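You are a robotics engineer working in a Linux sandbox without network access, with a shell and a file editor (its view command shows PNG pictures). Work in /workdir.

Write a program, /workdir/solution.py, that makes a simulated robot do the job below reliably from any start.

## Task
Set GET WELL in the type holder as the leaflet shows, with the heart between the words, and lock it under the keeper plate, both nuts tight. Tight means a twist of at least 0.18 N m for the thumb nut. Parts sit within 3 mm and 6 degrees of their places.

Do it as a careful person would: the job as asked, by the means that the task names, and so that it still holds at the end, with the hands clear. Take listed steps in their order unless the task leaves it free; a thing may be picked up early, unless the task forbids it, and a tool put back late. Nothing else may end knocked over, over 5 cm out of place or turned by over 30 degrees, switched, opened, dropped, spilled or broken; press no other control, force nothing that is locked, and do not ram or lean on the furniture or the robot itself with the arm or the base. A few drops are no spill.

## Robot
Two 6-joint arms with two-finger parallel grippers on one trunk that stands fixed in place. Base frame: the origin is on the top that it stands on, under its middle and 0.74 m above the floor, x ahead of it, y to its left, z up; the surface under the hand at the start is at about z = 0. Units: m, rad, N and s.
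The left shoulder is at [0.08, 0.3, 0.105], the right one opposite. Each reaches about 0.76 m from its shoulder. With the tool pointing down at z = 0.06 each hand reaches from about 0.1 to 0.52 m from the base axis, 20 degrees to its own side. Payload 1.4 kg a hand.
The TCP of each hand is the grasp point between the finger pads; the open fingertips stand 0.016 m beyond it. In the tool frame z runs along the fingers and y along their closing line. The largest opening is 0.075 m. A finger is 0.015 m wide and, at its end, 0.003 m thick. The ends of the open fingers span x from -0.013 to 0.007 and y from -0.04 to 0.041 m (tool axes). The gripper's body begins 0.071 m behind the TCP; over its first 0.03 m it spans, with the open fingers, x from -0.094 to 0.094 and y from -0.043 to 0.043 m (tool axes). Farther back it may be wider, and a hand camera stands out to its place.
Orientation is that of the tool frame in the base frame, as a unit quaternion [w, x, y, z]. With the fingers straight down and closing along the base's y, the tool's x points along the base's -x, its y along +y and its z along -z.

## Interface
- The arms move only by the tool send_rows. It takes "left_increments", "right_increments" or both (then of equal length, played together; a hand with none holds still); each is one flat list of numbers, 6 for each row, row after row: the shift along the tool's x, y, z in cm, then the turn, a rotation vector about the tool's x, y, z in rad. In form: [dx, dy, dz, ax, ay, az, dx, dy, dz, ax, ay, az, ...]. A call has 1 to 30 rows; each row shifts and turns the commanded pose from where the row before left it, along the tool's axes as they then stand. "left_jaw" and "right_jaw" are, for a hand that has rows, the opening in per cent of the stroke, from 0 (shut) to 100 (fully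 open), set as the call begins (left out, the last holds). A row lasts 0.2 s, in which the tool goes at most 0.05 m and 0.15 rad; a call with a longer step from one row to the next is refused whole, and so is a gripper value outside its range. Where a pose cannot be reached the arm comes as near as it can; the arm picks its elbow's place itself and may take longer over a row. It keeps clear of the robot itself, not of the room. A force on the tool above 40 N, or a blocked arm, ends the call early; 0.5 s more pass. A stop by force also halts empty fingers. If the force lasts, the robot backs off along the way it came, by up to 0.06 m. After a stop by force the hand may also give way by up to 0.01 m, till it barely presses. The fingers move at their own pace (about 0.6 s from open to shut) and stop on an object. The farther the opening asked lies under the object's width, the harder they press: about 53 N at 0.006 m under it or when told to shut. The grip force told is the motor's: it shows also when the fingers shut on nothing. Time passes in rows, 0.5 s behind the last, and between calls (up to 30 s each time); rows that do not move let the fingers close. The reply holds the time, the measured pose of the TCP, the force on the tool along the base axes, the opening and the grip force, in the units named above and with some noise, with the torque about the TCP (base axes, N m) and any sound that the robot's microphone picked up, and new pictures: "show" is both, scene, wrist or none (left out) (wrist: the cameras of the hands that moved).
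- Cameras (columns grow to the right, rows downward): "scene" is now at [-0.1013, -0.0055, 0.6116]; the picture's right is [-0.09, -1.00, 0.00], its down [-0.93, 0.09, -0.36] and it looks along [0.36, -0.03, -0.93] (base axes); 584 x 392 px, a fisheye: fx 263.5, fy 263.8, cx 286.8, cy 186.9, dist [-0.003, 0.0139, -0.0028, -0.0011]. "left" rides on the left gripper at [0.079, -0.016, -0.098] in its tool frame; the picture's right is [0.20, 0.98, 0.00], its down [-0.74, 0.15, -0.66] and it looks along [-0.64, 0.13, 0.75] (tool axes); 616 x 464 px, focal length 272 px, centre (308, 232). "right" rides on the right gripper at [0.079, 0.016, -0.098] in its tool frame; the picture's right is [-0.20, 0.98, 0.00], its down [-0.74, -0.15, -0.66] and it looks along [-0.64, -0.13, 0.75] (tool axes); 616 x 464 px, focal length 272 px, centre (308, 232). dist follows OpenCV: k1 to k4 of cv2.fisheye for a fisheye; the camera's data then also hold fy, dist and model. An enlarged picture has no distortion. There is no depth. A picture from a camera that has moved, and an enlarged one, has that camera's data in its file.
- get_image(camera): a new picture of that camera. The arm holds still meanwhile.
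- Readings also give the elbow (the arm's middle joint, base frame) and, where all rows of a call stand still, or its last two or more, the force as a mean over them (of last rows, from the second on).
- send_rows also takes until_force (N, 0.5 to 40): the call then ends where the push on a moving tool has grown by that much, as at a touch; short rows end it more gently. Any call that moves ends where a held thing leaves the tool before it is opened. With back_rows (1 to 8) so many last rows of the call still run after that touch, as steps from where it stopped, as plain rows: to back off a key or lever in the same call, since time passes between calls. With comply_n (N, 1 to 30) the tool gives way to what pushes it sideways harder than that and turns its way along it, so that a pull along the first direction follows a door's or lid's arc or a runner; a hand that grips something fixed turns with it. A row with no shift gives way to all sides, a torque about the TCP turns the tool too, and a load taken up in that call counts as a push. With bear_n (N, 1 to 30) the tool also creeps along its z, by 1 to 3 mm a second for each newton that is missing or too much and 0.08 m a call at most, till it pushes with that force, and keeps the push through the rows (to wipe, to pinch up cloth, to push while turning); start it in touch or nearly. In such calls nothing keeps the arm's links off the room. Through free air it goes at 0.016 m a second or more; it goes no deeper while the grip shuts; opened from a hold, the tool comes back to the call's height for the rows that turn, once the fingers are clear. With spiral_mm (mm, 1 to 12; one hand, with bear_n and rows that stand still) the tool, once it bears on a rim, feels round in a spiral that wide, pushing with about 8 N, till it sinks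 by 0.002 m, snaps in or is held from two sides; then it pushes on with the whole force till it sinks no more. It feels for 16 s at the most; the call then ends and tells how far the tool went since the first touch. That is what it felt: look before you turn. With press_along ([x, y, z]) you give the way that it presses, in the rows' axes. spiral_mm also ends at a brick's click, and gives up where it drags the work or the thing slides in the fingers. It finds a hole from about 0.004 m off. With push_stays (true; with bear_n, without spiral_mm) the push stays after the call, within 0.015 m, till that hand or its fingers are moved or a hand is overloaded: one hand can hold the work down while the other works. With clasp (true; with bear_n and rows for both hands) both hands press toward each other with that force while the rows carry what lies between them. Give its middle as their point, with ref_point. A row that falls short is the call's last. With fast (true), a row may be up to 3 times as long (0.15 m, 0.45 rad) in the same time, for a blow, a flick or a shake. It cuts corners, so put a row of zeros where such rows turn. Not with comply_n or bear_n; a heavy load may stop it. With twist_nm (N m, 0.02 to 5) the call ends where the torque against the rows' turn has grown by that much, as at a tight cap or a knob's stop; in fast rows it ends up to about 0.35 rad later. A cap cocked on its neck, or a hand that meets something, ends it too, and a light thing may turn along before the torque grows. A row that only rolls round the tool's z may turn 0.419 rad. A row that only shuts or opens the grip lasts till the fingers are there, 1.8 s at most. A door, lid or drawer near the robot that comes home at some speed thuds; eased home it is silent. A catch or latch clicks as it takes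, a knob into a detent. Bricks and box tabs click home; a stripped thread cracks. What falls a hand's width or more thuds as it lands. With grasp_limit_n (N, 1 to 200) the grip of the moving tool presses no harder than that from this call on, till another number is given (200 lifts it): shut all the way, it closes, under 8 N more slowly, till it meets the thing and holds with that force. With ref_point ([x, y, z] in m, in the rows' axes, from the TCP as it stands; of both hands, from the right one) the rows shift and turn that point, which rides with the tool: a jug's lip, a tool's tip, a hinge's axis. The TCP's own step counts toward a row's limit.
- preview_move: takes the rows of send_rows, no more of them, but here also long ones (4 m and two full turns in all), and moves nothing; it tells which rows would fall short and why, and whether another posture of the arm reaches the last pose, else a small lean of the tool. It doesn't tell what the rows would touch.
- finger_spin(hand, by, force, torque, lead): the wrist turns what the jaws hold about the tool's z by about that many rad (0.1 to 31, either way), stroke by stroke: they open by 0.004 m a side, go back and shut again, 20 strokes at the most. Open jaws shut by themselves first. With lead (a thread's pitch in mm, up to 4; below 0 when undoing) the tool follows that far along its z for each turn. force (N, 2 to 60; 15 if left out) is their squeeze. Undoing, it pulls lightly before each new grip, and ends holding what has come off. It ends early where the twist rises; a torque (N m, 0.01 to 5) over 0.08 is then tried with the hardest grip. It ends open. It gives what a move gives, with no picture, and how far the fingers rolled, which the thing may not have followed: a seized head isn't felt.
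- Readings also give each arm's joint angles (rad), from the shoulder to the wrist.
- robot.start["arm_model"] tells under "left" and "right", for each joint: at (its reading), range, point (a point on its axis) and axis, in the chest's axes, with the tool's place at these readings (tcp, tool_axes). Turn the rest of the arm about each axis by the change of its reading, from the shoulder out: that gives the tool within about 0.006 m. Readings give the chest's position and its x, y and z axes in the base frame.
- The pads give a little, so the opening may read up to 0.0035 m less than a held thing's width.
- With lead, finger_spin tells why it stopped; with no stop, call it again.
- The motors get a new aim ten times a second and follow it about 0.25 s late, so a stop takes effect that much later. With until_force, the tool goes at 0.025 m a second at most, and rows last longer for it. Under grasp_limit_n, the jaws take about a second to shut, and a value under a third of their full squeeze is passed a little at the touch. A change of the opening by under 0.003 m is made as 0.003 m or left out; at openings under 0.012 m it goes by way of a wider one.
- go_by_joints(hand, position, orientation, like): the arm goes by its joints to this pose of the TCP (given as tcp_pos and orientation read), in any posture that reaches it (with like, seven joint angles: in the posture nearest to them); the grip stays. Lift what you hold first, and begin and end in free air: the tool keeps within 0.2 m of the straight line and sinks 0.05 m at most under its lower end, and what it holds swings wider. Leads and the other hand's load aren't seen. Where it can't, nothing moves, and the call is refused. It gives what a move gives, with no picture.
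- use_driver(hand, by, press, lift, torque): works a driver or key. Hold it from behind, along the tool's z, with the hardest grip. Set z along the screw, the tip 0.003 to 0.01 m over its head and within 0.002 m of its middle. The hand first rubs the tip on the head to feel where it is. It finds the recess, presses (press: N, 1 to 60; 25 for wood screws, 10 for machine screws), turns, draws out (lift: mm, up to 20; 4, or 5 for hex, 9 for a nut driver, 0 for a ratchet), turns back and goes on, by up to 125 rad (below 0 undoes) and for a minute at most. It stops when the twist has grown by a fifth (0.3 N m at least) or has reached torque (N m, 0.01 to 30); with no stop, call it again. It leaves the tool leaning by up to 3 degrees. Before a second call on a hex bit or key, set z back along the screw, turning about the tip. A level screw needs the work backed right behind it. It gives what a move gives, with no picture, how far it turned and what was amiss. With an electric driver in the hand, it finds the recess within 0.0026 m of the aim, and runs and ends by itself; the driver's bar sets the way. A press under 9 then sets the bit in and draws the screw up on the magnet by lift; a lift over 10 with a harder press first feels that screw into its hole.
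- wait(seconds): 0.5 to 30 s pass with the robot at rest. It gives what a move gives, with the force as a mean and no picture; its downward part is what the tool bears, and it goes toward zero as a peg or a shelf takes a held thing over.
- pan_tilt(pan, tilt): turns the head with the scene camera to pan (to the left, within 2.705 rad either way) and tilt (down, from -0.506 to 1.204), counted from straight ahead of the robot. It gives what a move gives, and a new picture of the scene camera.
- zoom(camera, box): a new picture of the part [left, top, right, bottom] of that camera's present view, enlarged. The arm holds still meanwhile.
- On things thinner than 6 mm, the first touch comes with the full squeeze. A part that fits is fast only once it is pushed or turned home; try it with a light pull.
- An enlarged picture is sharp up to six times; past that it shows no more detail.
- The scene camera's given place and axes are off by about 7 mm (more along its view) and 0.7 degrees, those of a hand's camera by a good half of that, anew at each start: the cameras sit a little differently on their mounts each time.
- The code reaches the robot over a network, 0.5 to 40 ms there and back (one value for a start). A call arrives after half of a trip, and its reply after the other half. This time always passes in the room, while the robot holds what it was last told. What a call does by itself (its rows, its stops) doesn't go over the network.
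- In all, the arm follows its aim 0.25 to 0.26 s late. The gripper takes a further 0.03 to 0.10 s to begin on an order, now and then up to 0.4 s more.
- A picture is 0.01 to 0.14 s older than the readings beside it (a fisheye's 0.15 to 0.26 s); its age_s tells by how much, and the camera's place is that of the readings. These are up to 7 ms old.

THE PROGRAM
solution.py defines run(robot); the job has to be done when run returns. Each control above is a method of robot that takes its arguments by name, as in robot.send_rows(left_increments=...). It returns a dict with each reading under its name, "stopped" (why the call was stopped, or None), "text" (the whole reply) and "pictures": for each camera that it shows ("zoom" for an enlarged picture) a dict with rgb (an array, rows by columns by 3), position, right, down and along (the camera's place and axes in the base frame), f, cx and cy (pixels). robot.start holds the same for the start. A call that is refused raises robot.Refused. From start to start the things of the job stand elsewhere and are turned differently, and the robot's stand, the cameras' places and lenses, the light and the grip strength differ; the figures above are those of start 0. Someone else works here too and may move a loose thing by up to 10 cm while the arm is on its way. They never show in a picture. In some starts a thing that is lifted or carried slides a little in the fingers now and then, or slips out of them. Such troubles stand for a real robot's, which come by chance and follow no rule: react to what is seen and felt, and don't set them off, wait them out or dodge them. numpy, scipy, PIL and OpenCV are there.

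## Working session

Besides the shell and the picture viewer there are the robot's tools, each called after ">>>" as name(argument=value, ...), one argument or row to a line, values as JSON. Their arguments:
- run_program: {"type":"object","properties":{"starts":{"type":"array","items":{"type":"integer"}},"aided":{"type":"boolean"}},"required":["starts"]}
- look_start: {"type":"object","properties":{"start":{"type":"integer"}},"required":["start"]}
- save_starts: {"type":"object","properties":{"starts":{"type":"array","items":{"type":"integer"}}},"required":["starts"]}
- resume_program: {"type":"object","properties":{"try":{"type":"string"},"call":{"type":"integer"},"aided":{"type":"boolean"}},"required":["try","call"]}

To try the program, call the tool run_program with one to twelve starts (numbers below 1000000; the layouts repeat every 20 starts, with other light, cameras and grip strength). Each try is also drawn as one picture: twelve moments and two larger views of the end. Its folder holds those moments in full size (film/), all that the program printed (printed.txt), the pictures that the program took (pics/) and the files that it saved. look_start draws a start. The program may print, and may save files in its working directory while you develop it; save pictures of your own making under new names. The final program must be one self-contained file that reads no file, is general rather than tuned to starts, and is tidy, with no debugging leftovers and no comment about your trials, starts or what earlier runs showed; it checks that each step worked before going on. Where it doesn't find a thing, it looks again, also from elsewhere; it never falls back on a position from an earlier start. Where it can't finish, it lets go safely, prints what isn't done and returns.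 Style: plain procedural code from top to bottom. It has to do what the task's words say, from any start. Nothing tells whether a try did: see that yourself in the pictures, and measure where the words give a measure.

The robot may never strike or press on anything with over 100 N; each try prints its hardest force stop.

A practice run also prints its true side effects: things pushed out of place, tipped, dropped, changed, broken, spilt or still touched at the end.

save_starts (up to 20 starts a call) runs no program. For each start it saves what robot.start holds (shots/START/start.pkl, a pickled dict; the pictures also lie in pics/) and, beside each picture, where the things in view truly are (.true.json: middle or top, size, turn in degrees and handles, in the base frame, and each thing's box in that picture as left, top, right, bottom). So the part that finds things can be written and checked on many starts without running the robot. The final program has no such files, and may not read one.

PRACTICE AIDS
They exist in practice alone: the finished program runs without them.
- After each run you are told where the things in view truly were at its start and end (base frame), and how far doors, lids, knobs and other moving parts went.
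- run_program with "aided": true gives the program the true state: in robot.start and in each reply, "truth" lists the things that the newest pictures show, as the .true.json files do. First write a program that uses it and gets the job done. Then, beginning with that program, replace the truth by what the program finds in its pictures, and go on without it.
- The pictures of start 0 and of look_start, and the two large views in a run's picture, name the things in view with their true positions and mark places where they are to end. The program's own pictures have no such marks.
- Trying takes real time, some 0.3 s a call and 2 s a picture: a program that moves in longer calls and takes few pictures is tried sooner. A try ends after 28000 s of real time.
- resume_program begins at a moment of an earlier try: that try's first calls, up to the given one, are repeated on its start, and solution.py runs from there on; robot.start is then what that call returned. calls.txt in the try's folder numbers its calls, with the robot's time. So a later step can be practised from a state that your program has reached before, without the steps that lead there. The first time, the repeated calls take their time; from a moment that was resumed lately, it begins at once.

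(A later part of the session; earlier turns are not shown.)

```bash
cd /workdir && cat src/b_things.py && cat src/a_geometry.py && ls dev | tr '\n' ' ' && cat dev/x7.py && cat dev/w1.py && cat dev/shim.py && cat dev/rp.py
```

```text
# ---------------------------------------------------------------- the things of the job

ROW = ("G", "E", "T", "heart", "W", "E", "L", "L")
MAT_TOP, GRID = 6.0, 25.0
HOLDER_TOP, POCKET_PITCH, POCKET_DEPTH = 23.0, 19.6, 7.0
STUD_X, STUD_TOP = 104.0, 22.0
SHOULDER, BLOCK_TOP = 12.4, 24.4
PLATE_SEAT, PLATE_THICKNESS, REST_TOP = 5.0, 6.0, 15.0
NUT_HEIGHT, NUT_SEAT, NUT_TRAVEL = 18.0, PLATE_SEAT + PLATE_THICKNESS, 5.0
FINGERTIP = 16.0


def edge(start, end, face, other_face=None, step=1.5, trim=0.8):
    """Points of a straight edge, each with the edge's direction and the normals of the faces that meet there."""
    start, end = np.array(start, float), np.array(end, float)
    way, size = unit(end - start), length(end - start)
    points = start + np.linspace(trim, size - trim, max(2, int(size / step)))[:, None] * way
    rest = np.r_[way, face, face if other_face is None else other_face]
    return np.c_[points, np.tile(rest, (len(points), 1))]


def rim(half_x, half_y, z, face, other_face=None, at=(0, 0), **spacing):
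    """The edges of a level rectangle; a face is given by the outward and the upward part of its normal."""
    sides = []
    for out in (X, Y, -X, -Y):
        middle, half = np.r_[at, z] + out * [half_x, half_y, 0], np.cross(Z, out) * [half_x, half_y, 0]
        normals = [out * outward + Z * upward for outward, upward in (face, other_face or face)]
        sides.append(edge(middle - half, middle + half, *normals, **spacing))
    return np.vstack(sides)


def posts(half_x, half_y, low, high):
    """The upright edges of a box."""
    return np.vstack([edge((sx * half_x, sy * half_y, low), (sx * half_x, sy * half_y, high), sx * X, sy * Y)
                      for sx in (-1, 1) for sy in (-1, 1)])


def ring(radius, z, face, at=(0, 0), count=32):
    """The edge of a level circle."""
    angles = np.arange(count) * 2 * np.pi / count
    out = np.c_[np.cos(angles), np.sin(angles), 0 * angles]
    normals = out * face[0] + Z * face[1]
    return np.c_[np.r_[at, z] + radius * out, np.cross(Z, out), normals, normals]


def make_shape(edges, solids=(), cores=()):
    """edges show in pictures, solids hide other things, and cores hide the shape's own edges."""
    return {"edges": np.vstack(edges), "solids": list(solids), "cores": list(cores)}


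UP, SIDE, DOWN, BEVEL, UNDERCUT, INSIDE = (0, 1), (1, 0), (0, -1), (0.7, 0.7), (0.8, -0.6), (-1, 0)
POCKET_XS = (np.arange(len(ROW)) - (len(ROW) - 1) / 2) * POCKET_PITCH
STUD_XS = (-STUD_X, STUD_X)

# A block's origin is under its foot, and y points to the top of its letter.
BLOCK = make_shape(
    [rim(7.28, 8.26, BLOCK_TOP, UP, BEVEL), rim(8.03, 9.01, 23.67, SIDE, BEVEL), rim(8.03, 9.01, 12.25, SIDE),
     rim(7.72, 12.68, SHOULDER, UP, BEVEL), rim(8.06, 13.02, 12.1, SIDE, BEVEL), rim(8.06, 13.02, 1.66, SIDE, UNDERCUT),
     rim(7.0, 12.0, 0, DOWN, UNDERCUT), posts(8, 12.96, 1.66, 12), posts(8, 8.98, SHOULDER, 23.7)],
    [box(8.3, 13.3, 0.5, 12.7), box(8.3, 9.3, 12, 24.7)], [box(7.3, 12.3, 0.9, 11.8), box(7.4, 8.4, 5, 23.7)])

# The holder's origin is in its top face, x runs along the row and the red stripe lies at -y.
HOLDER = make_shape(
    [rim(124, 36, 0, UP, trim=6, step=2), rim(125, 37, -1, BEVEL, trim=6, step=2),
     rim(90, 1.95, 0, UP, at=(0, -32.45), step=2)]
    + [rim(9.08, 14.08, 0, UP, at=(x, 0), step=2) for x in POCKET_XS]
    + [rim(8.25, 13.28, -1.15, INSIDE, at=(x, 0), step=2, trim=2) for x in POCKET_XS]
    + [ring(*circle, (x, 0)) for x in STUD_XS for circle in ((12, 3.5, BEVEL), (12, 0, (1, -0.2)))]
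    + [ring(1.95, STUD_TOP, UP, (x, 0), 12) for x in STUD_XS],
    [box(125, 37, -17, 0)] + [drum(3.3, 0, STUD_TOP) + X * x for x in STUD_XS],
    [drum(radius, 0, top) + X * x for x in STUD_XS for radius, top in ((11.4, 3.4), (2.9, 20.5))])

# The plate's and a nut's origins are in their undersides.
PLATE = make_shape(
    [rim(118, 20, 5.55, UP, trim=7, step=2.5), rim(118, 20, 1, SIDE, trim=7, step=2.5),
     rim(78, 9.87, 5.55, UP, trim=2, step=2.5), rim(77.3, 9.5, 1.5, INSIDE, trim=2, step=2.5)]
    + [ring(3.44, 5.6, UP, (x, 0), 20) for x in STUD_XS],
    [box(118.5, 5.7, 0, 6) + Y * y for y in (-14.8, 14.8)] + [box(20.7, 20, 0, 6) + X * x for x in (-97.8, 97.8)],
    [box(116, 4.5, 1.5, 5.2) + Y * y for y in (-14.8, 14.8)])
NUT = make_shape(
    [ring(13.05, NUT_HEIGHT, UP, count=48), ring(14.05, 17, BEVEL, count=48), ring(14.05, 9, (1, -0.1), count=48),
     ring(3.73, NUT_HEIGHT, UP, count=40),
     ring(14.05, 9, DOWN, count=48), ring(8, 9, DOWN), ring(8, 0, DOWN), ring(3.73, 0, DOWN, count=24)],
    [drum(14.8, 8, NUT_HEIGHT), drum(8, 0, 9)], [drum(13, 9.5, 17.5), drum(7.3, 0.5, 10)])

SHAPES = {"block": BLOCK, "nut": NUT, "plate": PLATE, "holder": HOLDER}
MIDDLES = {"block": Z * 12, "nut": Z * 12, "plate": Z * 3, "holder": Z * 0}
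CORNERS = {"block": np.vstack([box(8, 13, 1, 12.2), box(7.9, 8.9, 24, 24)[::2]]),
           "nut": np.vstack([drum(14, 9, NUT_HEIGHT, 24), drum(8, 0, 9)]),
           "plate": np.vstack([box(half, 20, 0, PLATE_THICKNESS) for half in (13, 39, 65, 91, 118)])}


def middle_of(thing):
    return apply(thing["pose"], MIDDLES[thing["kind"]])


def solids_of(things):
    return [apply(thing["pose"], corners) for thing in things for corners in SHAPES[thing["kind"]]["solids"]]


def finger_shape(gap):
    """Both fingers in the tool's frame: the outline that a hand camera sees when they are wide open, and their bulk."""
    inner = [(4, 0, 16), (-6.15, 0, 16), (-17.25, 0, 4), (-25.7, 0, -8), (-34.1, 0, -20)]
    outer = [(5, 3.3, 11), (4.9, 5.7, -2), (5, 7.7, -13)]
    tip = [(6, -0.3, 16.5), (-7, -0.3, 16.5), (6, 3.2, 16.5), (-7, 3.2, 16.5)]
    waist = [(7, -0.3, -14), (-31, -0.3, -14), (6.5, 8.6, -14), (-31, 6, -14)]
    root = [(12, 2, -72), (-62, 2, -72), (12, 30, -52), (12, 22, -72), (-62, 16, -72)]
    edges, solids = [], []
    for side in (-1, 1):
        lines = [(np.array(line) + Y * gap / 2) * [1, side, 1] for line in (inner, outer, tip + waist, waist + root)]
        edges += [edge(start, end, X, -Z, step=1) for line in lines[:2] for start, end in zip(line, line[1:])]
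        solids += lines[2:]
    return make_shape(edges, solids)


def sign_masks(step):
    """Pictures of the signs that a block may bear, as they lie on its face."""
    def arc(start, end):
        angles = np.linspace(start, end, 24) * DEGREE
        return np.c_[4.75 * np.cos(angles), 5.3 * np.sin(angles)]

    def bar(y, left, right):
        return [(left, y), (right, y)]

    def stem(x, top=5.1):
        return [(x, -5.1), (x, top)]

    strokes = {"E": [stem(-3.9), bar(5.2, -3.9, 3.8), bar(0, -3.9, 3.2), bar(-5.2, -3.9, 4.1)],
               "F": [stem(-3.4), bar(5.2, -3.4, 3.8), bar(-0.6, -3.4, 3.6)],
               "L": [stem(-3.4), bar(-5.2, -3.4, 3.8)],
               "T": [stem(0), bar(5.2, -4.4, 4.4)],
               "W": [[(-5.6, 5.3), (-3, -5.3), (0, 5.3), (3, -5.3), (5.6, 5.3)]],
               "C": [arc(38, 322)],
               "G": [arc(40, 322), [(1.7, -0.7), (4.7, -0.7), (4.7, -3.6)]]}
    t = np.linspace(0, 2 * np.pi, 60)
    heart = 0.42 * np.c_[16 * np.sin(t) ** 3, 13 * np.cos(t) - 5 * np.cos(2 * t) - 2 * np.cos(3 * t) - np.cos(4 * t) + 2.5]
    masks = {}
    for name, lines in {**strokes, "heart": [heart]}.items():
        canvas = np.zeros((180, 160), np.uint8)
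        lines = [np.round(np.array(line) * [10, -10] + [80, 90]).astype(np.int32) for line in lines]
        if name == "heart":
            cv2.fillPoly(canvas, lines, 255)
        else:
            cv2.polylines(canvas, lines, False, 255, 24)
        masks[name] = cv2.resize(canvas, (round(16 / step), round(18 / step)), interpolation=cv2.INTER_AREA) / 255
    return masks


"""Sets GET, a heart and WELL in the type holder and locks the row under the keeper plate.

Lengths are in millimetres and angles in radians, in the base frame. A pose is a 4 x 4 matrix.
"""
import itertools

import cv2
import numpy as np
from scipy.optimize import least_squares
from scipy.spatial import ConvexHull
from scipy.spatial.transform import Rotation

# ---------------------------------------------------------------- poses

X, Y, Z = np.eye(3)
DEGREE = np.pi / 180


def turn(vector):
    """The pose that turns by a rotation vector."""
    pose = np.eye(4)
    pose[:3, :3] = cv2.Rodrigues(np.array(vector, float))[0]
    return pose


def shift(vector):
    """The pose that shifts by a vector."""
    pose = np.eye(4)
    pose[:3, 3] = vector
    return pose


def inverse(pose):
    return np.linalg.inv(pose)


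def length(vector):
    return np.linalg.norm(vector, axis=-1)


def unit(vector):
    return vector / np.maximum(length(vector), 1e-12)[..., None]


def wrap(value, period=2 * np.pi):
    return (value + period / 2) % period - period / 2


def apply(pose, points):
    return np.asarray(points, float) @ pose[:3, :3].T + pose[:3, 3]


def turn_of(pose):
    return Rotation.from_matrix(pose[:3, :3]).as_rotvec()


def heading(pose):
    return np.arctan2(pose[1, 0], pose[0, 0])


def tilt_of(pose):
    return np.arccos(np.clip(pose[2, 2], -1, 1))


def nudged(pose, step):
    """The pose shifted by step[:3] and turned about its own origin by step[3:], both along the base axes."""
    result = turn(step[3:]) @ pose
    result[:3, 3] = pose[:3, 3] + step[:3]
    return result


def difference(pose, origin):
    """The step that nudges origin into pose."""
    return np.r_[pose[:3, 3] - origin[:3, 3], turn_of(pose @ inverse(origin))]


def standing(x, y, z, angle):
    return shift([x, y, z]) @ turn(Z * angle)


def box(half_x, half_y, low, high):
    """The corners of a box that is centred on the z axis."""
    return np.array(list(itertools.product((-half_x, half_x), (-half_y, half_y), (low, high))), float)


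def drum(radius, low, high, sides=12):
    """The corners of a prism round the z axis."""
    angles = np.arange(sides) * 2 * np.pi / sides
    return np.array([(radius * np.cos(a), radius * np.sin(a), z) for a in angles for z in (low, high)])


DOWNWARD = turn(Y * np.pi)


V.pkl a1.py a10.py a11.py a12.py a13.py a14.py a15.py a16.py a17.py a18.py a19.py a2.py a20.py a21.py a22.py a23.py a24.py a25.py a26.py a27.py a3.py a4.py a5.py a6.py a7.py a8.py a9.py b1.py b10.py b11.py b12.py b13.py b2.py b3.py b4.py b5.py b6.py b7.py b8.py b9.py brief.sh c1.py c2.py c3.py c4.py c5.py c6.py d1.py d2.py d3.py dv.py e1.py e2.py e3.py e4.py e5.py ed.py edge0.py fo_021_start28.pkl fo_021_start30.pkl fo_021_start40.pkl fo_021_start41.pkl fo_021_start45.pkl fo_021_start47.pkl found.pkl grid0.py io0.py kin0.py lib0.py rp.py seg.sh shim.py signs.pkl solution_022.py src_018 src_021 src_022 st_010_start3_801.py w1.py x1.py x2.py x3.py x4.py x5.py x6.py x7.py import re
def pv(arm,poses):
    rows=rows_through(arm['command'],poses,np.inf,np.inf)
    t=arm['robot'].preview_move(**{arm['name']+'_increments':rows.ravel().tolist()})['text']
    m=re.search(r'fall short: row ([\d, ]+)',t);bad=[int(x) for x in m.group(1).replace(',',' ').split()] if m else []
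    why='' if not m else 'b' if 'body' in t else 'a' if 'other arm' in t else 'j' if 'joint' in t else '?'
    return bad,why,t
def experiment(robot):
    arms={n:make_arm(robot,n) for n in ('left','right')};R,Lf=arms['right'],arms['left'];out=[]
    for a in arms.values(): get_in_step(a)
    park(Lf);travel(R,from_polar(R,[-0.25,220,100,0,0,0]),gap=32)
    for r in (70,83,96):
        p=R['base']+apply(turn(Z*-0.25),[r,0,0])
        for psi in range(-105,106,15):
            s=''
            for lam in range(-45,46,9):
                tool=shift(p+Z*15.3)@turn(Z*(-0.25+psi*DEGREE))@turn(Y*lam*DEGREE)@DOWNWARD@shift(-Z*FINGERTIP)
                if joint_room(R,tool)<-0.1: s+='   .   ';continue
                out_=shift(apply(turn(Z*-0.25),[60,0,0]))@tool@shift(-Z*45)
                bad,why,t=pv(R,[out_,tool@shift(-Z*45),tool@shift(-Z*25),tool@shift(-Z*12),tool])
                s+=' '+''.join('x' if k in bad else 'o' for k in range(1,6))+(why or ' ');out.append(('R',r,psi,lam,bad,why,t))
            print(r,'%4d'%psi,s)
    for swing,dist,h in ((-1.2,240,150),(-1.9,400,120)):
        travel(R,from_polar(R,[swing,dist,h,-0.1,0,0]))
        travel(Lf,from_polar(Lf,[-1.2,400,100,-0.4,0,0]),gap=32)
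        p=R['base']+apply(turn(Z*-0.25),[83,0,0])
        for psi in range(-90,91,30):
            s=''
            for lam in range(-63,64,9):
                tool=shift(p+Z*15.3)@turn(Z*(-1.45+psi*DEGREE))@turn(Y*lam*DEGREE)@DOWNWARD@shift(-Z*FINGERTIP)
                if joint_room(Lf,tool)<-0.1: s+='   .  ';continue
                bad,why,t=pv(Lf,[tool@shift(-Z*45),tool@shift(-Z*25),tool@shift(-Z*12),tool])
                s+=' '+''.join('x' if k in bad else 'o' for k in range(1,5))+(why or ' ');out.append(('L',swing,psi,lam,bad,why,t))
            print('L',swing,'%4d'%psi,s)
    _pk.dump(out,open('pv.pkl','wb'))
def tn(t): return '%s:%s'%(t['kind'],t['sign'])
def _tl(w): return ['%s%s %.2f/%.2f %s%s%s'%(t['sign'] or t['kind'],'' if tilt_of(t['pose'])<.1 else '/t%d'%(tilt_of(t['pose'])/DEGREE),t['match'],t['merit'],middle_of(t).round().astype(int),'!' if t['seen_by'] else '','T' if t['taken'] else '') for t in w['things'] if t['seat'] is None]
_LT=[]
def _things(w,tag):
    l=_tl(w);new=[x for x in l if x not in _LT];_LT[:]=l
    if new or tag=='survey': say(tag,' | '.join(l if tag=='survey' else new))
watch('survey',lambda r,n,w:(_things(w,'survey'),say('shift',w['scene_shift'][:3,3])))
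watch('look_about',lambda r,n,w,a,*k:_things(w,'  about'))
SC=[]
def _sc(name):
    f=globals()[name]
    def g(view,shape,*a,**k):
        r=f(view,shape,*a,**k);SC.append(([n for n in SHAPES if SHAPES[n] is shape]+['?'])[0][0]+'%.2f'%r[1]);return r
    globals()[name]=g
_sc('fit_edges');_sc('search_edges')
def sc(n=4):
    r=' '.join(SC[-n:]);SC.clear();return r
watch('find_holder',lambda r,n,w:say('holder',ps(w['holder']['pose']),n))
watch('choose_grip',lambda r,n,w,t,s:say('grip',tn(t),ps(t['pose']),*(['NONE'] if r is None else [r[0]['name'],'w',r[1]['width'],'set' if any(r[1] is g for g in SETTING_GRIPS[t['kind']]) else 'relay','lean %.0f'%(lean_of(t['pose']@r[1]['tool'])/DEGREE),'play',r[2]]),'calls',n))
watch('find_again',lambda r,n,w,a,t,v:say(' found',r,tn(t),ps(t['pose']),'s %.2f m %.2f %.2f'%(t.get('score',0),t.get('merit',0),t['match'])))
watch('study',lambda r,n,w,t:say(' studied',tn(t),n))
def hs(t):
    off=inverse(t['grip']['tool'])@inverse(t['held']);return 'held off %s %s'%(off[:3,3].round(1),(turn_of(off)/DEGREE).round(1))
watch('pick_up',lambda r,n,w,a,t,g,p:say(' picked',n,'gap %.1f'%gap_now(a),hs(t),t['seen_held'],sc(3)))
watch('choose_spot',lambda r,n,w,a,s:say(' spot',ps(r)))
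watch('lay_down',lambda r,n,w,a,s:say(' laid',n))
def _si(r,n,w,a,s,reach):
    R=w['holder']['pose'][:3,:3];d=r@R
    say('  sight',(d.mean(0) if len(d)>2 else d.ravel()).round(1),'max %.1f'%length(r[:,:2]).max(),hs(a['load']),ps(w['holder']['pose']),sc(3),'F',a['reading'][a['name']+'_force'])
watch('sight',_si)
watch('sits_right',lambda r,n,w,a,t,s:say(' sits',r,tn(t),dd(inverse(w['holder']['pose'])@t['pose'],s),sc(3)))
watch('free_hands',lambda r,n,w:say('freed',w['fallen'] and ps(w['fallen']['pose'])))
watch('fit_arm',lambda r,n,arm,S:say('calibrated',arm['name'],arm['offsets']*1e3,arm['mount'][:3,3],'grid',ps(arm['grid']),len(S)))
watch('turn_nut',lambda r,n,w,a,s,o:say('  turn',r,'h %.1f'%(s[2,3]-11),'T',a['reading'][a['name']+'_ft_torque'],'gf',a['reading'][a['name']+'_gripper_force'],'roll %.2f'%polar(a,tool_now(a))[5]))
watch('draw_tight',lambda r,n,w,a,s:say('  tight',r,n,'h %.1f'%(s[2,3]-11),[e[2][a['name']+'_ft_torque'][2] for e in LOG[-n:]]))
MV=[]
watch('move_to',lambda r,n,a,t,within=1.0,points=HAND_POINTS,**k:(MV.append(n),say('   move_to off',n,'%.1f/%.1f'%(farthest(tool_now(a),t,points),within),'elbow %.2f'%joints_now(a)[2]) if farthest(tool_now(a),t,points)>within+1 else 0))

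# ======== dev shim
import lzma as _lz, pickle as _pk, traceback as _tb, time as _time, base64 as _b64
np.set_printoptions(precision=2,suppress=True,linewidth=170)
LOG=[]
class Spy:
    def __init__(s,robot):
        s.r=robot;s.start=robot.start;s.Refused=robot.Refused;s.keep('start',{},robot.start)
    def keep(s,name,kw,r):
        e={k:v for k,v in r.items() if k!='pictures'};e['pictures']={}
        for c,p in r.get('pictures',{}).items():
            e['pictures'][c]={k:v for k,v in p.items() if k!='rgb'}
        LOG.append((name,kw,e))
    def __getattr__(s,name):
        def f(**kw):
            try: r=getattr(s.r,name)(**kw)
            except s.Refused as x: LOG.append((name,kw,str(x)));raise
            s.keep(name,kw,r);return r
        return f
def say(*a): print('[%d]'%(len(LOG)-1),*[round(float(x),2) if isinstance(x,(float,np.floating)) else x for x in a])
def dd(a,b): return (difference(a,b)*[1,1,1,1/DEGREE,1/DEGREE,1/DEGREE]).round(1)
def ps(p): return '(%.1f %.1f %.1f yaw %.1f tilt %.1f)'%(*p[:3,3],heading(p)/DEGREE,tilt_of(p)/DEGREE)
def watch(name,after):
    f=globals()[name]
    def g(*a,**k):
        n=len(LOG);r=f(*a,**k);after(r,len(LOG)-n,*a,**k);return r
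    globals()[name]=g
_run=globals().get('run')
def run(robot):
    t=_time.process_time()
    try: globals().get('experiment',_run)(Spy(robot))
    except Exception: print(_tb.format_exc())
    finally:
        if 'REPLAY' not in globals(): _pk.dump(_lz.compress(_pk.dumps(LOG)),open('log.pkl','wb'))
        print('calls',len(LOG),'cpu %.0f'%(_time.process_time()-t));print('\n'*3000)
def thaw(robot):
    import zlib
    w=_pk.loads(zlib.decompress(_b64.b64decode(STATE)));w['robot']=robot
    for a in w['arms'].values(): a['robot']=robot
    for t in w['things']:
        for i in t.pop('gi',[]): t['grip']=SETTING_GRIPS[t['kind']][i]
    return w
"""replay: rp(run, upto, code='own'|'new') -> (globals, world); snapshot for resume"""
from dv import *
import io,contextlib,base64,zlib
class Halt(BaseException): pass
class Replay:
    class Refused(Exception): pass
    def __init__(s,L,upto): s.L=L;s.i=0;s.upto=upto;s.start=s.get(0)
    def get(s,i):
        r=s.L[i][2]
        if isinstance(r,str): raise s.Refused(r)
        return {**r,'pictures':{c:pic(s.L,i,c) for c in r['pictures']}}
    def __getattr__(s,name):
        def f(**kw):
            s.i+=1
            if s.i>s.upto or s.i>=len(s.L): raise Halt()
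            assert s.L[s.i][0]==name,(s.i,name,s.L[s.i][0])
            return s.get(s.i)
        return f
def rp(run,upto,hook=None,quiet=True):
    g={'REPLAY':1};exec(compile(open(rundir(run)+'/solution.py').read(),'sol','exec'),g);W=[]
    f=g['make_way'];g['make_way']=lambda w,*a:(W.append(w),f(w,*a))[1]
    if hook: hook(g)
    with contextlib.redirect_stdout(io.StringIO()) if quiet else contextlib.nullcontext():
        try: g['_run'](g['Spy'](Replay(loadlog(run),upto)))
        except Halt: pass
    return g,W[-1]
def freeze(g,w):
    w['robot']=None
    for a in w['arms'].values():
        a['robot']=None;a['reading']={k:v for k,v in a['reading'].items() if k!='pictures'}
    for t in w['things']:
        if 'grip' in t: t['gi']=[i for i,x in enumerate(g['SETTING_GRIPS'][t['kind']]) if x is t['grip']]
    return pickle.dumps(w)
if __name__=='__main__':
    run,upto=sys.argv[1],int(sys.argv[2]);g,w=rp(run,upto);L=loadlog(run)
    for n,a in w['arms'].items():
        v=make_view(pic(L,0,n));a.setdefault('lens',{'f':v['f'],'centre':v['centre'],'size':np.array(v['rgb'].shape[1::-1])})
    open('/workdir/dev/st_%s_%d.py'%(run,upto),'w').write("STATE=%r\n"%base64.b64encode(zlib.compress(freeze(g,w))))
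```

```bash
cd /workdir && cat src/c_vision.py && cat dev/a24.py dev/b13.py dev/ed.py dev/b2.py
```

```text
# ---------------------------------------------------------------- pictures

def camera_pose(picture):
    left, _, right = np.linalg.svd(np.c_[picture["right"], picture["down"], picture["along"]])
    pose = shift(1000 * np.array(picture["position"]))
    pose[:3, :3] = left @ right
    return pose


def make_view(picture):
    """A pinhole picture with its camera's pose, a smoothed copy for edges and its level of grain."""
    rgb = np.ascontiguousarray(picture["rgb"][..., :3], np.uint8)
    soft = cv2.GaussianBlur(np.sqrt(rgb.astype(np.float32) + 4), (0, 0), 0.7)
    grain = float(np.median(length(soft[::3, 1::2][:, :200] - soft[::3, ::2][:, :200])))
    return {"rgb": rgb, "soft": soft, "grain": max(0.06, grain), "maps": {}, "f": float(picture["f"]),
            "centre": np.array([picture["cx"], picture["cy"]]) - 0.5, "pose": camera_pose(picture)}


def project(view, points):
    seen = apply(inverse(view["pose"]), points)
    return seen[..., :2] / np.maximum(seen[..., 2:], 1.0) * view["f"] + view["centre"]


def camera_rays(view, pixels):
    flat = (np.asarray(pixels, float) - view["centre"]) / view["f"]
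    return np.concatenate([flat, np.ones_like(flat[..., :1])], -1)


def on_level(view, pixels, height):
    """Where the rays through the pixels meet a level plane."""
    rays = camera_rays(view, pixels) @ view["pose"][:3, :3].T
    eye = view["pose"][:3, 3]
    return eye + rays * (height - eye[2]) / np.minimum(rays[..., 2:], -1e-3)


def in_picture(view, pixels, margin=4):
    rows, columns = view["rgb"].shape[:2]
    return ((pixels > margin) & (pixels < np.array([columns, rows]) - 1 - margin)).all(-1)


def sample(image, pixels):
    pixels = np.asarray(pixels, np.float32)
    return cv2.remap(image, pixels[..., 0], pixels[..., 1], cv2.INTER_LINEAR, borderMode=cv2.BORDER_REPLICATE)


def flat_picture(view, image, pose, half_x, half_y, step):
    """The image as it lies on the x-y plane of a pose, with x to the right and y upward."""
    x, y = np.meshgrid(np.arange(step / 2 - half_x, half_x, step), np.arange(half_y - step / 2, -half_y, -step))
    return sample(image, project(view, apply(pose, np.stack([x, y, 0 * x], -1))))


def outline_mask(view, solids):
    mask = np.zeros(view["rgb"].shape[:2], np.uint8)
    for corners in solids:
        hull = cv2.convexHull(np.round(8 * np.clip(project(view, corners), -4000, 4000)).astype(np.int32))
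        cv2.fillConvexPoly(mask, hull, 1, shift=3)
    return mask > 0


def colours(view, blur=1.0):
    """Red, green and blue, smoothed and kept above zero."""
    return np.moveaxis(cv2.GaussianBlur(view["rgb"].astype(np.float32), (0, 0), blur) + 3, -1, 0)


def hues(view, blur=1.5):
    """How green and how warm each pixel is, whatever its brightness."""
    red, green, blue = np.log(colours(view, blur))
    return green - (red + blue) / 2, red - blue


def mat_mask(view):
    greenness, warmth = hues(view)
    return (greenness > 0.1) & (warmth > -0.55) & (warmth < 0.33)


def square(size):
    return np.ones((max(2, round(size)),) * 2, np.uint8)


def pieces(mask, least):
    """The pixels of each connected piece of a mask that has at least so many."""
    count, labels, stats, _ = cv2.connectedComponentsWithStats(mask.astype(np.uint8))
    return [np.argwhere(labels == k)[:, ::-1].astype(float) for k in range(1, count) if stats[k, 4] >= least]


# ---------------------------------------------------------------- the camera's pose from the mat's grid

def grid_lines(view):
    """Points on the mat's thin bright lines, and the lines' directions there."""
    scale = float(np.clip(0.6 + view["f"] / 600, 1.0, 2.6))
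    on_mat = cv2.erode(mat_mask(view).astype(np.uint8), square(2 * round(2 * scale) + 1), borderValue=0) > 0
    if on_mat.sum() < 2000:
        return np.zeros((0, 2)), np.zeros((0, 2))
    grey = cv2.GaussianBlur(np.log(view["rgb"].astype(np.float32).sum(2) + 20), (0, 0), scale)
    slope_y, slope_x = np.gradient(grey)
    xx, yy = (cv2.Sobel(grey, cv2.CV_32F, dx, dy, ksize=1) for dx, dy in ((2, 0), (0, 2)))
    xy = np.gradient(slope_x, axis=0)
    even, odd = (cv2.GaussianBlur(part, (0, 0), 1.5 * scale) for part in (xx - yy, 2 * xy))
    angle, strength = 0.5 * np.arctan2(-odd, -even), np.hypot(even, odd)
    nx, ny = np.cos(angle), np.sin(angle)
    bend = xx * nx * nx + 2 * xy * nx * ny + yy * ny * ny
    offset = -(slope_x * nx + slope_y * ny) / np.minimum(bend, -1e-9)
    crest = on_mat & (np.abs(offset * nx) <= 0.5) & (np.abs(offset * ny) <= 0.5) & (-bend > 0.6 * strength)
    crest &= strength > 2 * np.percentile(strength[on_mat], 40)
    y, x = np.nonzero(crest)
    keep = slice(None, None, len(x) // 4000 + 1)
    return np.c_[x + (offset * nx)[crest], y + (offset * ny)[crest]][keep], np.c_[-ny[crest], nx[crest]][keep]


def grid_pose(view, guess):
    """The camera's pose in the grid's frame, true in x and y up to whole squares; None if the grid is unclear."""
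    pixels, directions = grid_lines(view)
    if len(pixels) < 300:
        return None
    rays, axes = camera_rays(view, pixels), guess[:3, :3]
    planes = unit(np.cross(rays, np.c_[directions, np.zeros(len(rays))]))
    for width in (0.15, 0.1, 0.06, 0.04, 0.03, 0.03):
        normals = planes @ axes.T
        along = (np.abs(normals[:, 1]) < np.abs(normals[:, 0])).astype(int)
        miss, slopes = normals[np.arange(len(along)), along], np.cross(normals, np.eye(3)[along])
        weighted = slopes.T / (1 + (miss / width) ** 2) ** 2
        axes = turn(np.linalg.solve(weighted @ slopes + np.eye(3), -weighted @ miss))[:3, :3] @ axes
    keep = (np.abs(miss) < 0.12) & (unit(rays @ axes.T)[:, 2] < -0.35)
    rays, across = rays[keep], 1 - along[keep]
    if np.bincount(across, minlength=2).min() < 80:
        return None
    each, ways = np.arange(len(rays)), rays @ axes.T
    spans = -ways[each, across] / ways[:, 2]
    heights = guess[2, 3] - MAT_TOP + np.arange(-20, 20, 0.5)
    waves = np.exp(2j * np.pi * np.outer(heights, spans) / GRID) * unit(ways)[:, 2] ** 2
    sums = np.array([waves[:, across == axis].sum(1) for axis in (0, 1)])
    best = np.abs(sums).sum(0).argmax()
    eye = np.r_[-np.angle(sums[:, best]) * GRID / (2 * np.pi), heights[best]]
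    for width in (3, 2, 1, 0.7, 0.5, 0.3, 0.3, 0.3):
        ways = rays @ axes.T
        spans = -ways[each, across] / ways[:, 2]
        slopes = np.c_[np.eye(2)[across], spans] * (-eye[2] / ways[:, 2:])
        blur = length((slopes @ axes)[:, :2]) / 120
        miss = wrap(eye[across] + eye[2] * spans, GRID) / blur
        slopes = np.c_[np.eye(2)[across], spans, np.cross(ways, slopes)] / blur[:, None]
        weighted = slopes.T / (1 + (miss / width) ** 2) ** 2
        step = np.linalg.solve(weighted @ slopes + 1e-6 * np.eye(6), -weighted @ miss)
        eye, axes = eye + step[:3], turn(step[3:])[:3, :3] @ axes
    spread = np.sqrt(np.diag(np.linalg.inv(weighted @ slopes + 1e-6 * np.eye(6))))
    pose = shift(eye + Z * MAT_TOP)
    pose[:3, :3] = axes
    clear = (np.abs(miss) < 0.4).mean() > 0.66 and spread[3:].max() < 0.01
    return pose if clear and length(difference(pose, guess)[3:]) < 15 * DEGREE else None


# ---------------------------------------------------------------- fitting a thing's edges to a picture

def placed(pose, edges):
    result = (edges.reshape(-1, 4, 3) @ pose[:3, :3].T).reshape(-1, 12)
    result[:, :3] += pose[:3, 3]
    return result


def hidden(view, points, solids):
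    """Which points lie behind any of the convex solids."""
    result = np.zeros(len(points), bool)
    ways = unit(view["pose"][:3, 3] - points)
    for corners in solids:
        faces = ConvexHull(corners).equations
        rates = ways @ faces[:, :3].T
        meets = -(points @ faces[:, :3].T + faces[:, 3]) / np.where(np.abs(rates) < 1e-9, 1e-9, rates)
        enter, leave = np.where(rates < 0, meets, -1e9).max(1), np.where(rates >= 0, meets, 1e9).min(1)
        result |= (enter < leave) & (leave > 0.3)
    return result


def visible_edges(view, shape, pose, others=()):
    edges = placed(pose, shape["edges"])
    ways = unit(view["pose"][:3, 3] - edges[:, :3])
    keep = np.maximum((ways * edges[:, 6:9]).sum(1), (ways * edges[:, 9:]).sum(1)) > 0.1
    keep &= in_picture(view, project(view, edges[:, :3]))
    keep[keep] = ~hidden(view, edges[keep, :3], [apply(pose, core) for core in shape["cores"]] + list(others))
    return shape["edges"][keep]


def nearest_edges(view, edges, width):
    """For each point of placed edges: the normal in the picture, the way to an edge there and that edge's weight."""
    pixels = project(view, edges[:, :3])
    along = unit(project(view, edges[:, :3] + 0.1 * edges[:, 3:6]) - pixels)
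    normals = np.c_[-along[:, 1], along[:, 0]]
    offsets = np.arange(-int(3 * width) - 2.5, int(3 * width) + 2.6, 0.5)
    lines = pixels[:, None] + offsets[:, None] * normals[:, None]
    profiles = sum(sample(view["soft"], lines + k * along[:, None]) for k in range(-2, 3)) / 5
    steps = length(profiles[:, 2:] - profiles[:, :-2])
    before, peak, after = steps[:, :-2], steps[:, 1:-1], steps[:, 2:]
    places = offsets[2:-2] + 0.25 * np.clip((before - after) / np.minimum(before - 2 * peak + after, -1e-6), -2, 2)
    strength = np.clip(np.where((peak > before) & (peak >= after), peak, 0) / view["grain"] - 1.1, 0, 4)
    best = (np.arange(len(edges)), (strength ** 0.7 * np.exp(-0.5 * (places / width) ** 2)).argmax(1))
    return normals, places[best], np.minimum(strength[best] / 2.5, 1)


def fit_edges(view, shape, pose, spread, reach=1.0, others=(), about=None):
    """Moves a shape from pose onto the edges within reach in the picture; gives its pose and how well it matches.

    spread tells how far the shape may lie from the pose `about` along and about each base axis.
    """
    about = pose if about is None else about
    firmness = np.diag(1 / np.square(spread, dtype=float))
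    eye, axes = view["pose"][:3, 3], view["pose"][:3, :3]
    first = max(1.0, reach * view["f"] / length(pose[:3, 3] - eye))
    for count, width in enumerate(np.geomspace(first, 0.8, 8)):
        if count % 3 == 0:
            shown = visible_edges(view, shape, pose, others)
        if len(shown) < 12:
            return pose, 0.0
        edges = placed(pose, shown)
        normals, miss, weights = nearest_edges(view, edges, width)
        seen = (edges[:, :3] - eye) @ axes
        slopes = np.c_[normals, -(normals * seen[:, :2]).sum(1) / seen[:, 2]] * view["f"] / seen[:, 2:] @ axes.T
        slopes = np.c_[slopes, np.cross(edges[:, :3] - pose[:3, 3], slopes)]
        weighted = slopes.T * weights / (1 + (miss / width) ** 2) ** 2 * min(1, 200 / len(miss)) / width ** 2
        pull = weighted @ miss + firmness @ difference(about, pose)
        pose = nudged(pose, np.linalg.solve(weighted @ slopes + firmness, pull))
    _, miss, weights = nearest_edges(view, placed(pose, shown), 1.0)
    return pose, float(np.mean(weights * np.exp(-0.5 * miss ** 2)))


def edge_maps(view, size):
    """For eight directions, how strong an edge lies within so many pixels of each pixel."""
    if size not in view["maps"]:
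        down, across = np.gradient(cv2.GaussianBlur(view["soft"], (0, 0), 1.0), axis=(0, 1))
        maps = []
        for angle in np.arange(8) * np.pi / 8:
            ahead = length(across * np.cos(angle) + down * np.sin(angle))
            aside = length(down * np.cos(angle) - across * np.sin(angle))
            strength = np.tanh(np.maximum(ahead - 1.5 * aside, 0) / (2 * view["grain"])).astype(np.float32)
            maps.append(cv2.blur(cv2.dilate(strength, np.ones((size, size), np.uint8)), (size, size)))
        view["maps"][size] = np.pad(maps, ((0, 0), (1, 1), (1, 1)), constant_values=0.25)
    return view["maps"][size]


def search_edges(view, shape, pose, spread, shifts, angles=(0,), others=(), tries=5):
    """Tries a shape at all the shifts and turns about z, fits the likeliest places and gives the best fit."""
    shown = visible_edges(view, shape, pose, others)
    if len(shown) < 12:
        return pose, 0.0
    shown = shown[::len(shown) // 300 + 1]
    gap = np.sort(length(shifts - shifts[0]))[1]
    maps = edge_maps(view, int(0.5 * gap * view["f"] / length(pose[:3, 3] - view["pose"][:3, 3]) + 0.5) * 2 + 1)
    scores = []
    for angle in angles:
        edges = placed(nudged(pose, np.r_[0, 0, 0, Z * angle]), shown)
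        along = project(view, edges[:, :3] + 0.1 * edges[:, 3:6]) - project(view, edges[:, :3])
        kinds = np.round(np.arctan2(along[:, 0], -along[:, 1]) * 8 / np.pi).astype(int) % 8
        pixels = np.clip(project(view, edges[:, :3] + shifts[:, None]) + 1.5, 0, np.array(maps.shape[:0:-1]) - 1)
        scores.append(maps[kinds, pixels[..., 1].astype(int), pixels[..., 0].astype(int)].mean(1))
    scores, fits = np.array(scores), []
    for _ in range(tries):
        angle, place = np.unravel_index(scores.argmax(), scores.shape)
        start = nudged(pose, np.r_[shifts[place], Z * angles[angle]])
        fits.append(fit_edges(view, shape, start, spread, 0.7 * gap, others, pose))
        scores[:, length(shifts - shifts[place]) < 1.6 * gap] = 0
    return max(fits, key=lambda fit: fit[1])


def lattice(gap, *reaches):
    """Shifts a gap apart, within a reach along each of x, y and z."""
    return np.array(list(itertools.product(*[np.arange(-(r // gap), r // gap + 1) * gap for r in reaches])), float)


from dv import *
import time
def fake_world(s):
    st=pickle.load(open(f'/workdir/shots/{s}/start.pkl','rb'))
    class R: start=st
    w={'robot':R,'arms':{n:make_arm(R,n) for n in ('left','right')},'things':[],'fallen':None}
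    for t in truth0(s):
        n=t['name'];c=1e3*np.array(t['centre']);y=(t.get('yaw') or 0)*DEGREE
        if 'block' in n: p=standing(*c[:2],c[2]-12.5,y);k='block';sg=n.split()[-2].upper() if 'letter' in n else 'heart'
        elif 'nut' in n: p=standing(*c[:2],6,y);k='nut';sg=None
        elif n=='keeper plate': p=standing(*c[:2],15,y);k='plate';sg=None
        elif 'holder' in n: p=standing(*c[:2],23,y);k='holder';sg=None
        else: continue
        if (t.get('tilt') or 0)>80: p=standing(*c[:2],8,y)@turn(Y*np.pi/2)@shift(-Z*12);sg=None
        w['things'].append({**make_thing(k,p),'sign':sg,'match':1,'seen_by':'right','merit':2,'taken':sg is None})
    w['holder']=loose(w,'holder')[0];pl=loose(w,'plate')[0]['pose'][:3,3]
    w['spots']=[np.array([x,y,6.]) for x in np.arange(pl[0]-235+42,520,16) for y in np.arange(pl[1]-348,pl[1]+348,16)]
    return w
import dv;dv.clear_of_itself=lambda *a:True;dv.make_way=lambda w,a=None:None
def deliver(w,t,sign,seat):
    kind=t['kind'];o=''
    for k in range(6):
        way=choose_grip(w,t,seat if t['sign']==sign else None)
        if way is None: return o+' NOGRIP'
        arm,g,play=way;st=any(g is x for x in SETTING_GRIPS[kind]);o+='%s%d/%d%s'%(arm['name'][0],g['width'],lean_of(t['pose']@g['tool'])/DEGREE,'c' if play<PLAY else '')
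        if st: return o
        arm['load']=t;t.update(held=inverse(g['tool']),width=g['width'])
        try: p=choose_spot(w,arm,seat)
        except RuntimeError: return o+' NOSPOT'
        finally: arm['load']=None
        _,laid,rest=laying(kind,t['held']);t['pose']=p@inverse(laid)@rest
        if tilt_of(t['pose'])<.3: t['sign']=sign
        o+='>(%d,%d,t%d>%d)'%(*p[:2,3],tilt_of(p)/DEGREE,tilt_of(t['pose'])/DEGREE)
    return o+' LOOP'
if __name__=='__main__':
  for s in range(20):
    w=fake_world(s);out=[];t0=time.time()
    for name,kind,sign,seat,r in steps():
        if sitting(w,kind,seat): continue
        c=candidates(w,kind,sign,seat)
        if not c: continue
        t=c[0];o=str(sign or kind)+':'+deliver(w,t,sign,seat)
        o+=' T'+setting_grips(w,kind,seat)[0][1]['name'][0] if kind=='nut' else '';t['seat']=seat;t['pose']=w['holder']['pose']@seat;out.append(o)
    print(s,' '.join(out).replace(',t0>0',''),'%.0fs'%(time.time()-t0),flush=True)
from a24 import *
rng=np.random.default_rng(int(sys.argv[1]))
for n in range(60):
    w=fake_world(rng.integers(20));kind=rng.choice(['block','block','nut'])
    st=steps();k=rng.integers(8) if kind=='block' else 8
    for name,kd,sign,seat,r in st[:k]+(st[16:17] if kind=='nut' else []):
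        c=[t for t in loose(w,kd) if t['sign']==sign];t=c[0] if c else make_thing(kd,np.eye(4))
        if not c: w['things'].append(t)
        t['seat']=seat;t['pose']=w['holder']['pose']@seat
    name,_,sign,seat,r=st[k] if kind=='block' else st[17+rng.integers(2)]
    tl=[turn(Y*np.pi/2),turn(-Y*np.pi/2),turn(X*np.pi/2),turn(X*107*DEGREE),turn(Y*np.pi),np.eye(4)] if kind=='block' else [turn(Y*a*DEGREE) for a in (56,90,180)]
    T=tl[rng.integers(len(tl))]
    while True:
        xy=rng.uniform([130,-480],[500,260]) if n%2 else apply(w['holder']['pose'],[rng.uniform(-130,130),rng.choice([-1,1])*rng.uniform(45,60),0])[:2]
        p=standing(*xy,6,rng.uniform(0,6.3))@on_floor(kind,T)
        if clearance(apply(p,CORNERS[kind]),w['things'])>0.3 and clearance(apply(p,MIDDLES[kind])[None],w['things'])>8: break
    t={**make_thing(kind,p),'seen_by':'right','taken':True,'sign':sign if tilt_of(p)<.3 else None};w['things'].append(t);t0=time.time()
    print(kind,xy.round(),'t%.0f'%(tilt_of(p)/DEGREE),'x' if abs(p[2,0])>.5 else 'y','cl %.0f'%clearance(apply(p,CORNERS[kind]),w['things'][:-1]),deliver(w,t,sign,seat),'%.0fs'%(time.time()-t0),flush=True)
def sub(f,a,b):
    s=open('/workdir/src/'+f).read();assert s.count(a)==1,(f,a,s.count(a));open('/workdir/src/'+f,'w').write(s.replace(a,b))
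def redef(f,name,new):
    import re
    s=open('/workdir/src/'+f).read();a=s.index('def '+name+'(');m=re.search(r'\n\n\n(?=\S)|\n*\Z',s[a:]);
    open('/workdir/src/'+f,'w').write(s[:a]+new.strip('\n')+s[a+m.start():])
from dv import *
import sys
L=loadlog(sys.argv[1]);ims=[]
for i in map(int,sys.argv[2:]):
    while not (isinstance(L[i][2],dict) and L[i][2]['pictures']): i-=1
    p=pic(L,i);im=(255*(p['rgb'][:,:,::-1]/255.)**0.75).astype('u1');im=cv2.resize(im,(480,362),interpolation=cv2.INTER_AREA);cv2.putText(im,str(i),(5,22),0,0.8,(0,0,255),2);ims.append(im)
while len(ims)%3: ims.append(0*ims[0])
cv2.imwrite('/tmp/a.png',np.vstack([np.hstack(ims[k:k+3]) for k in range(0,len(ims),3)]))
```

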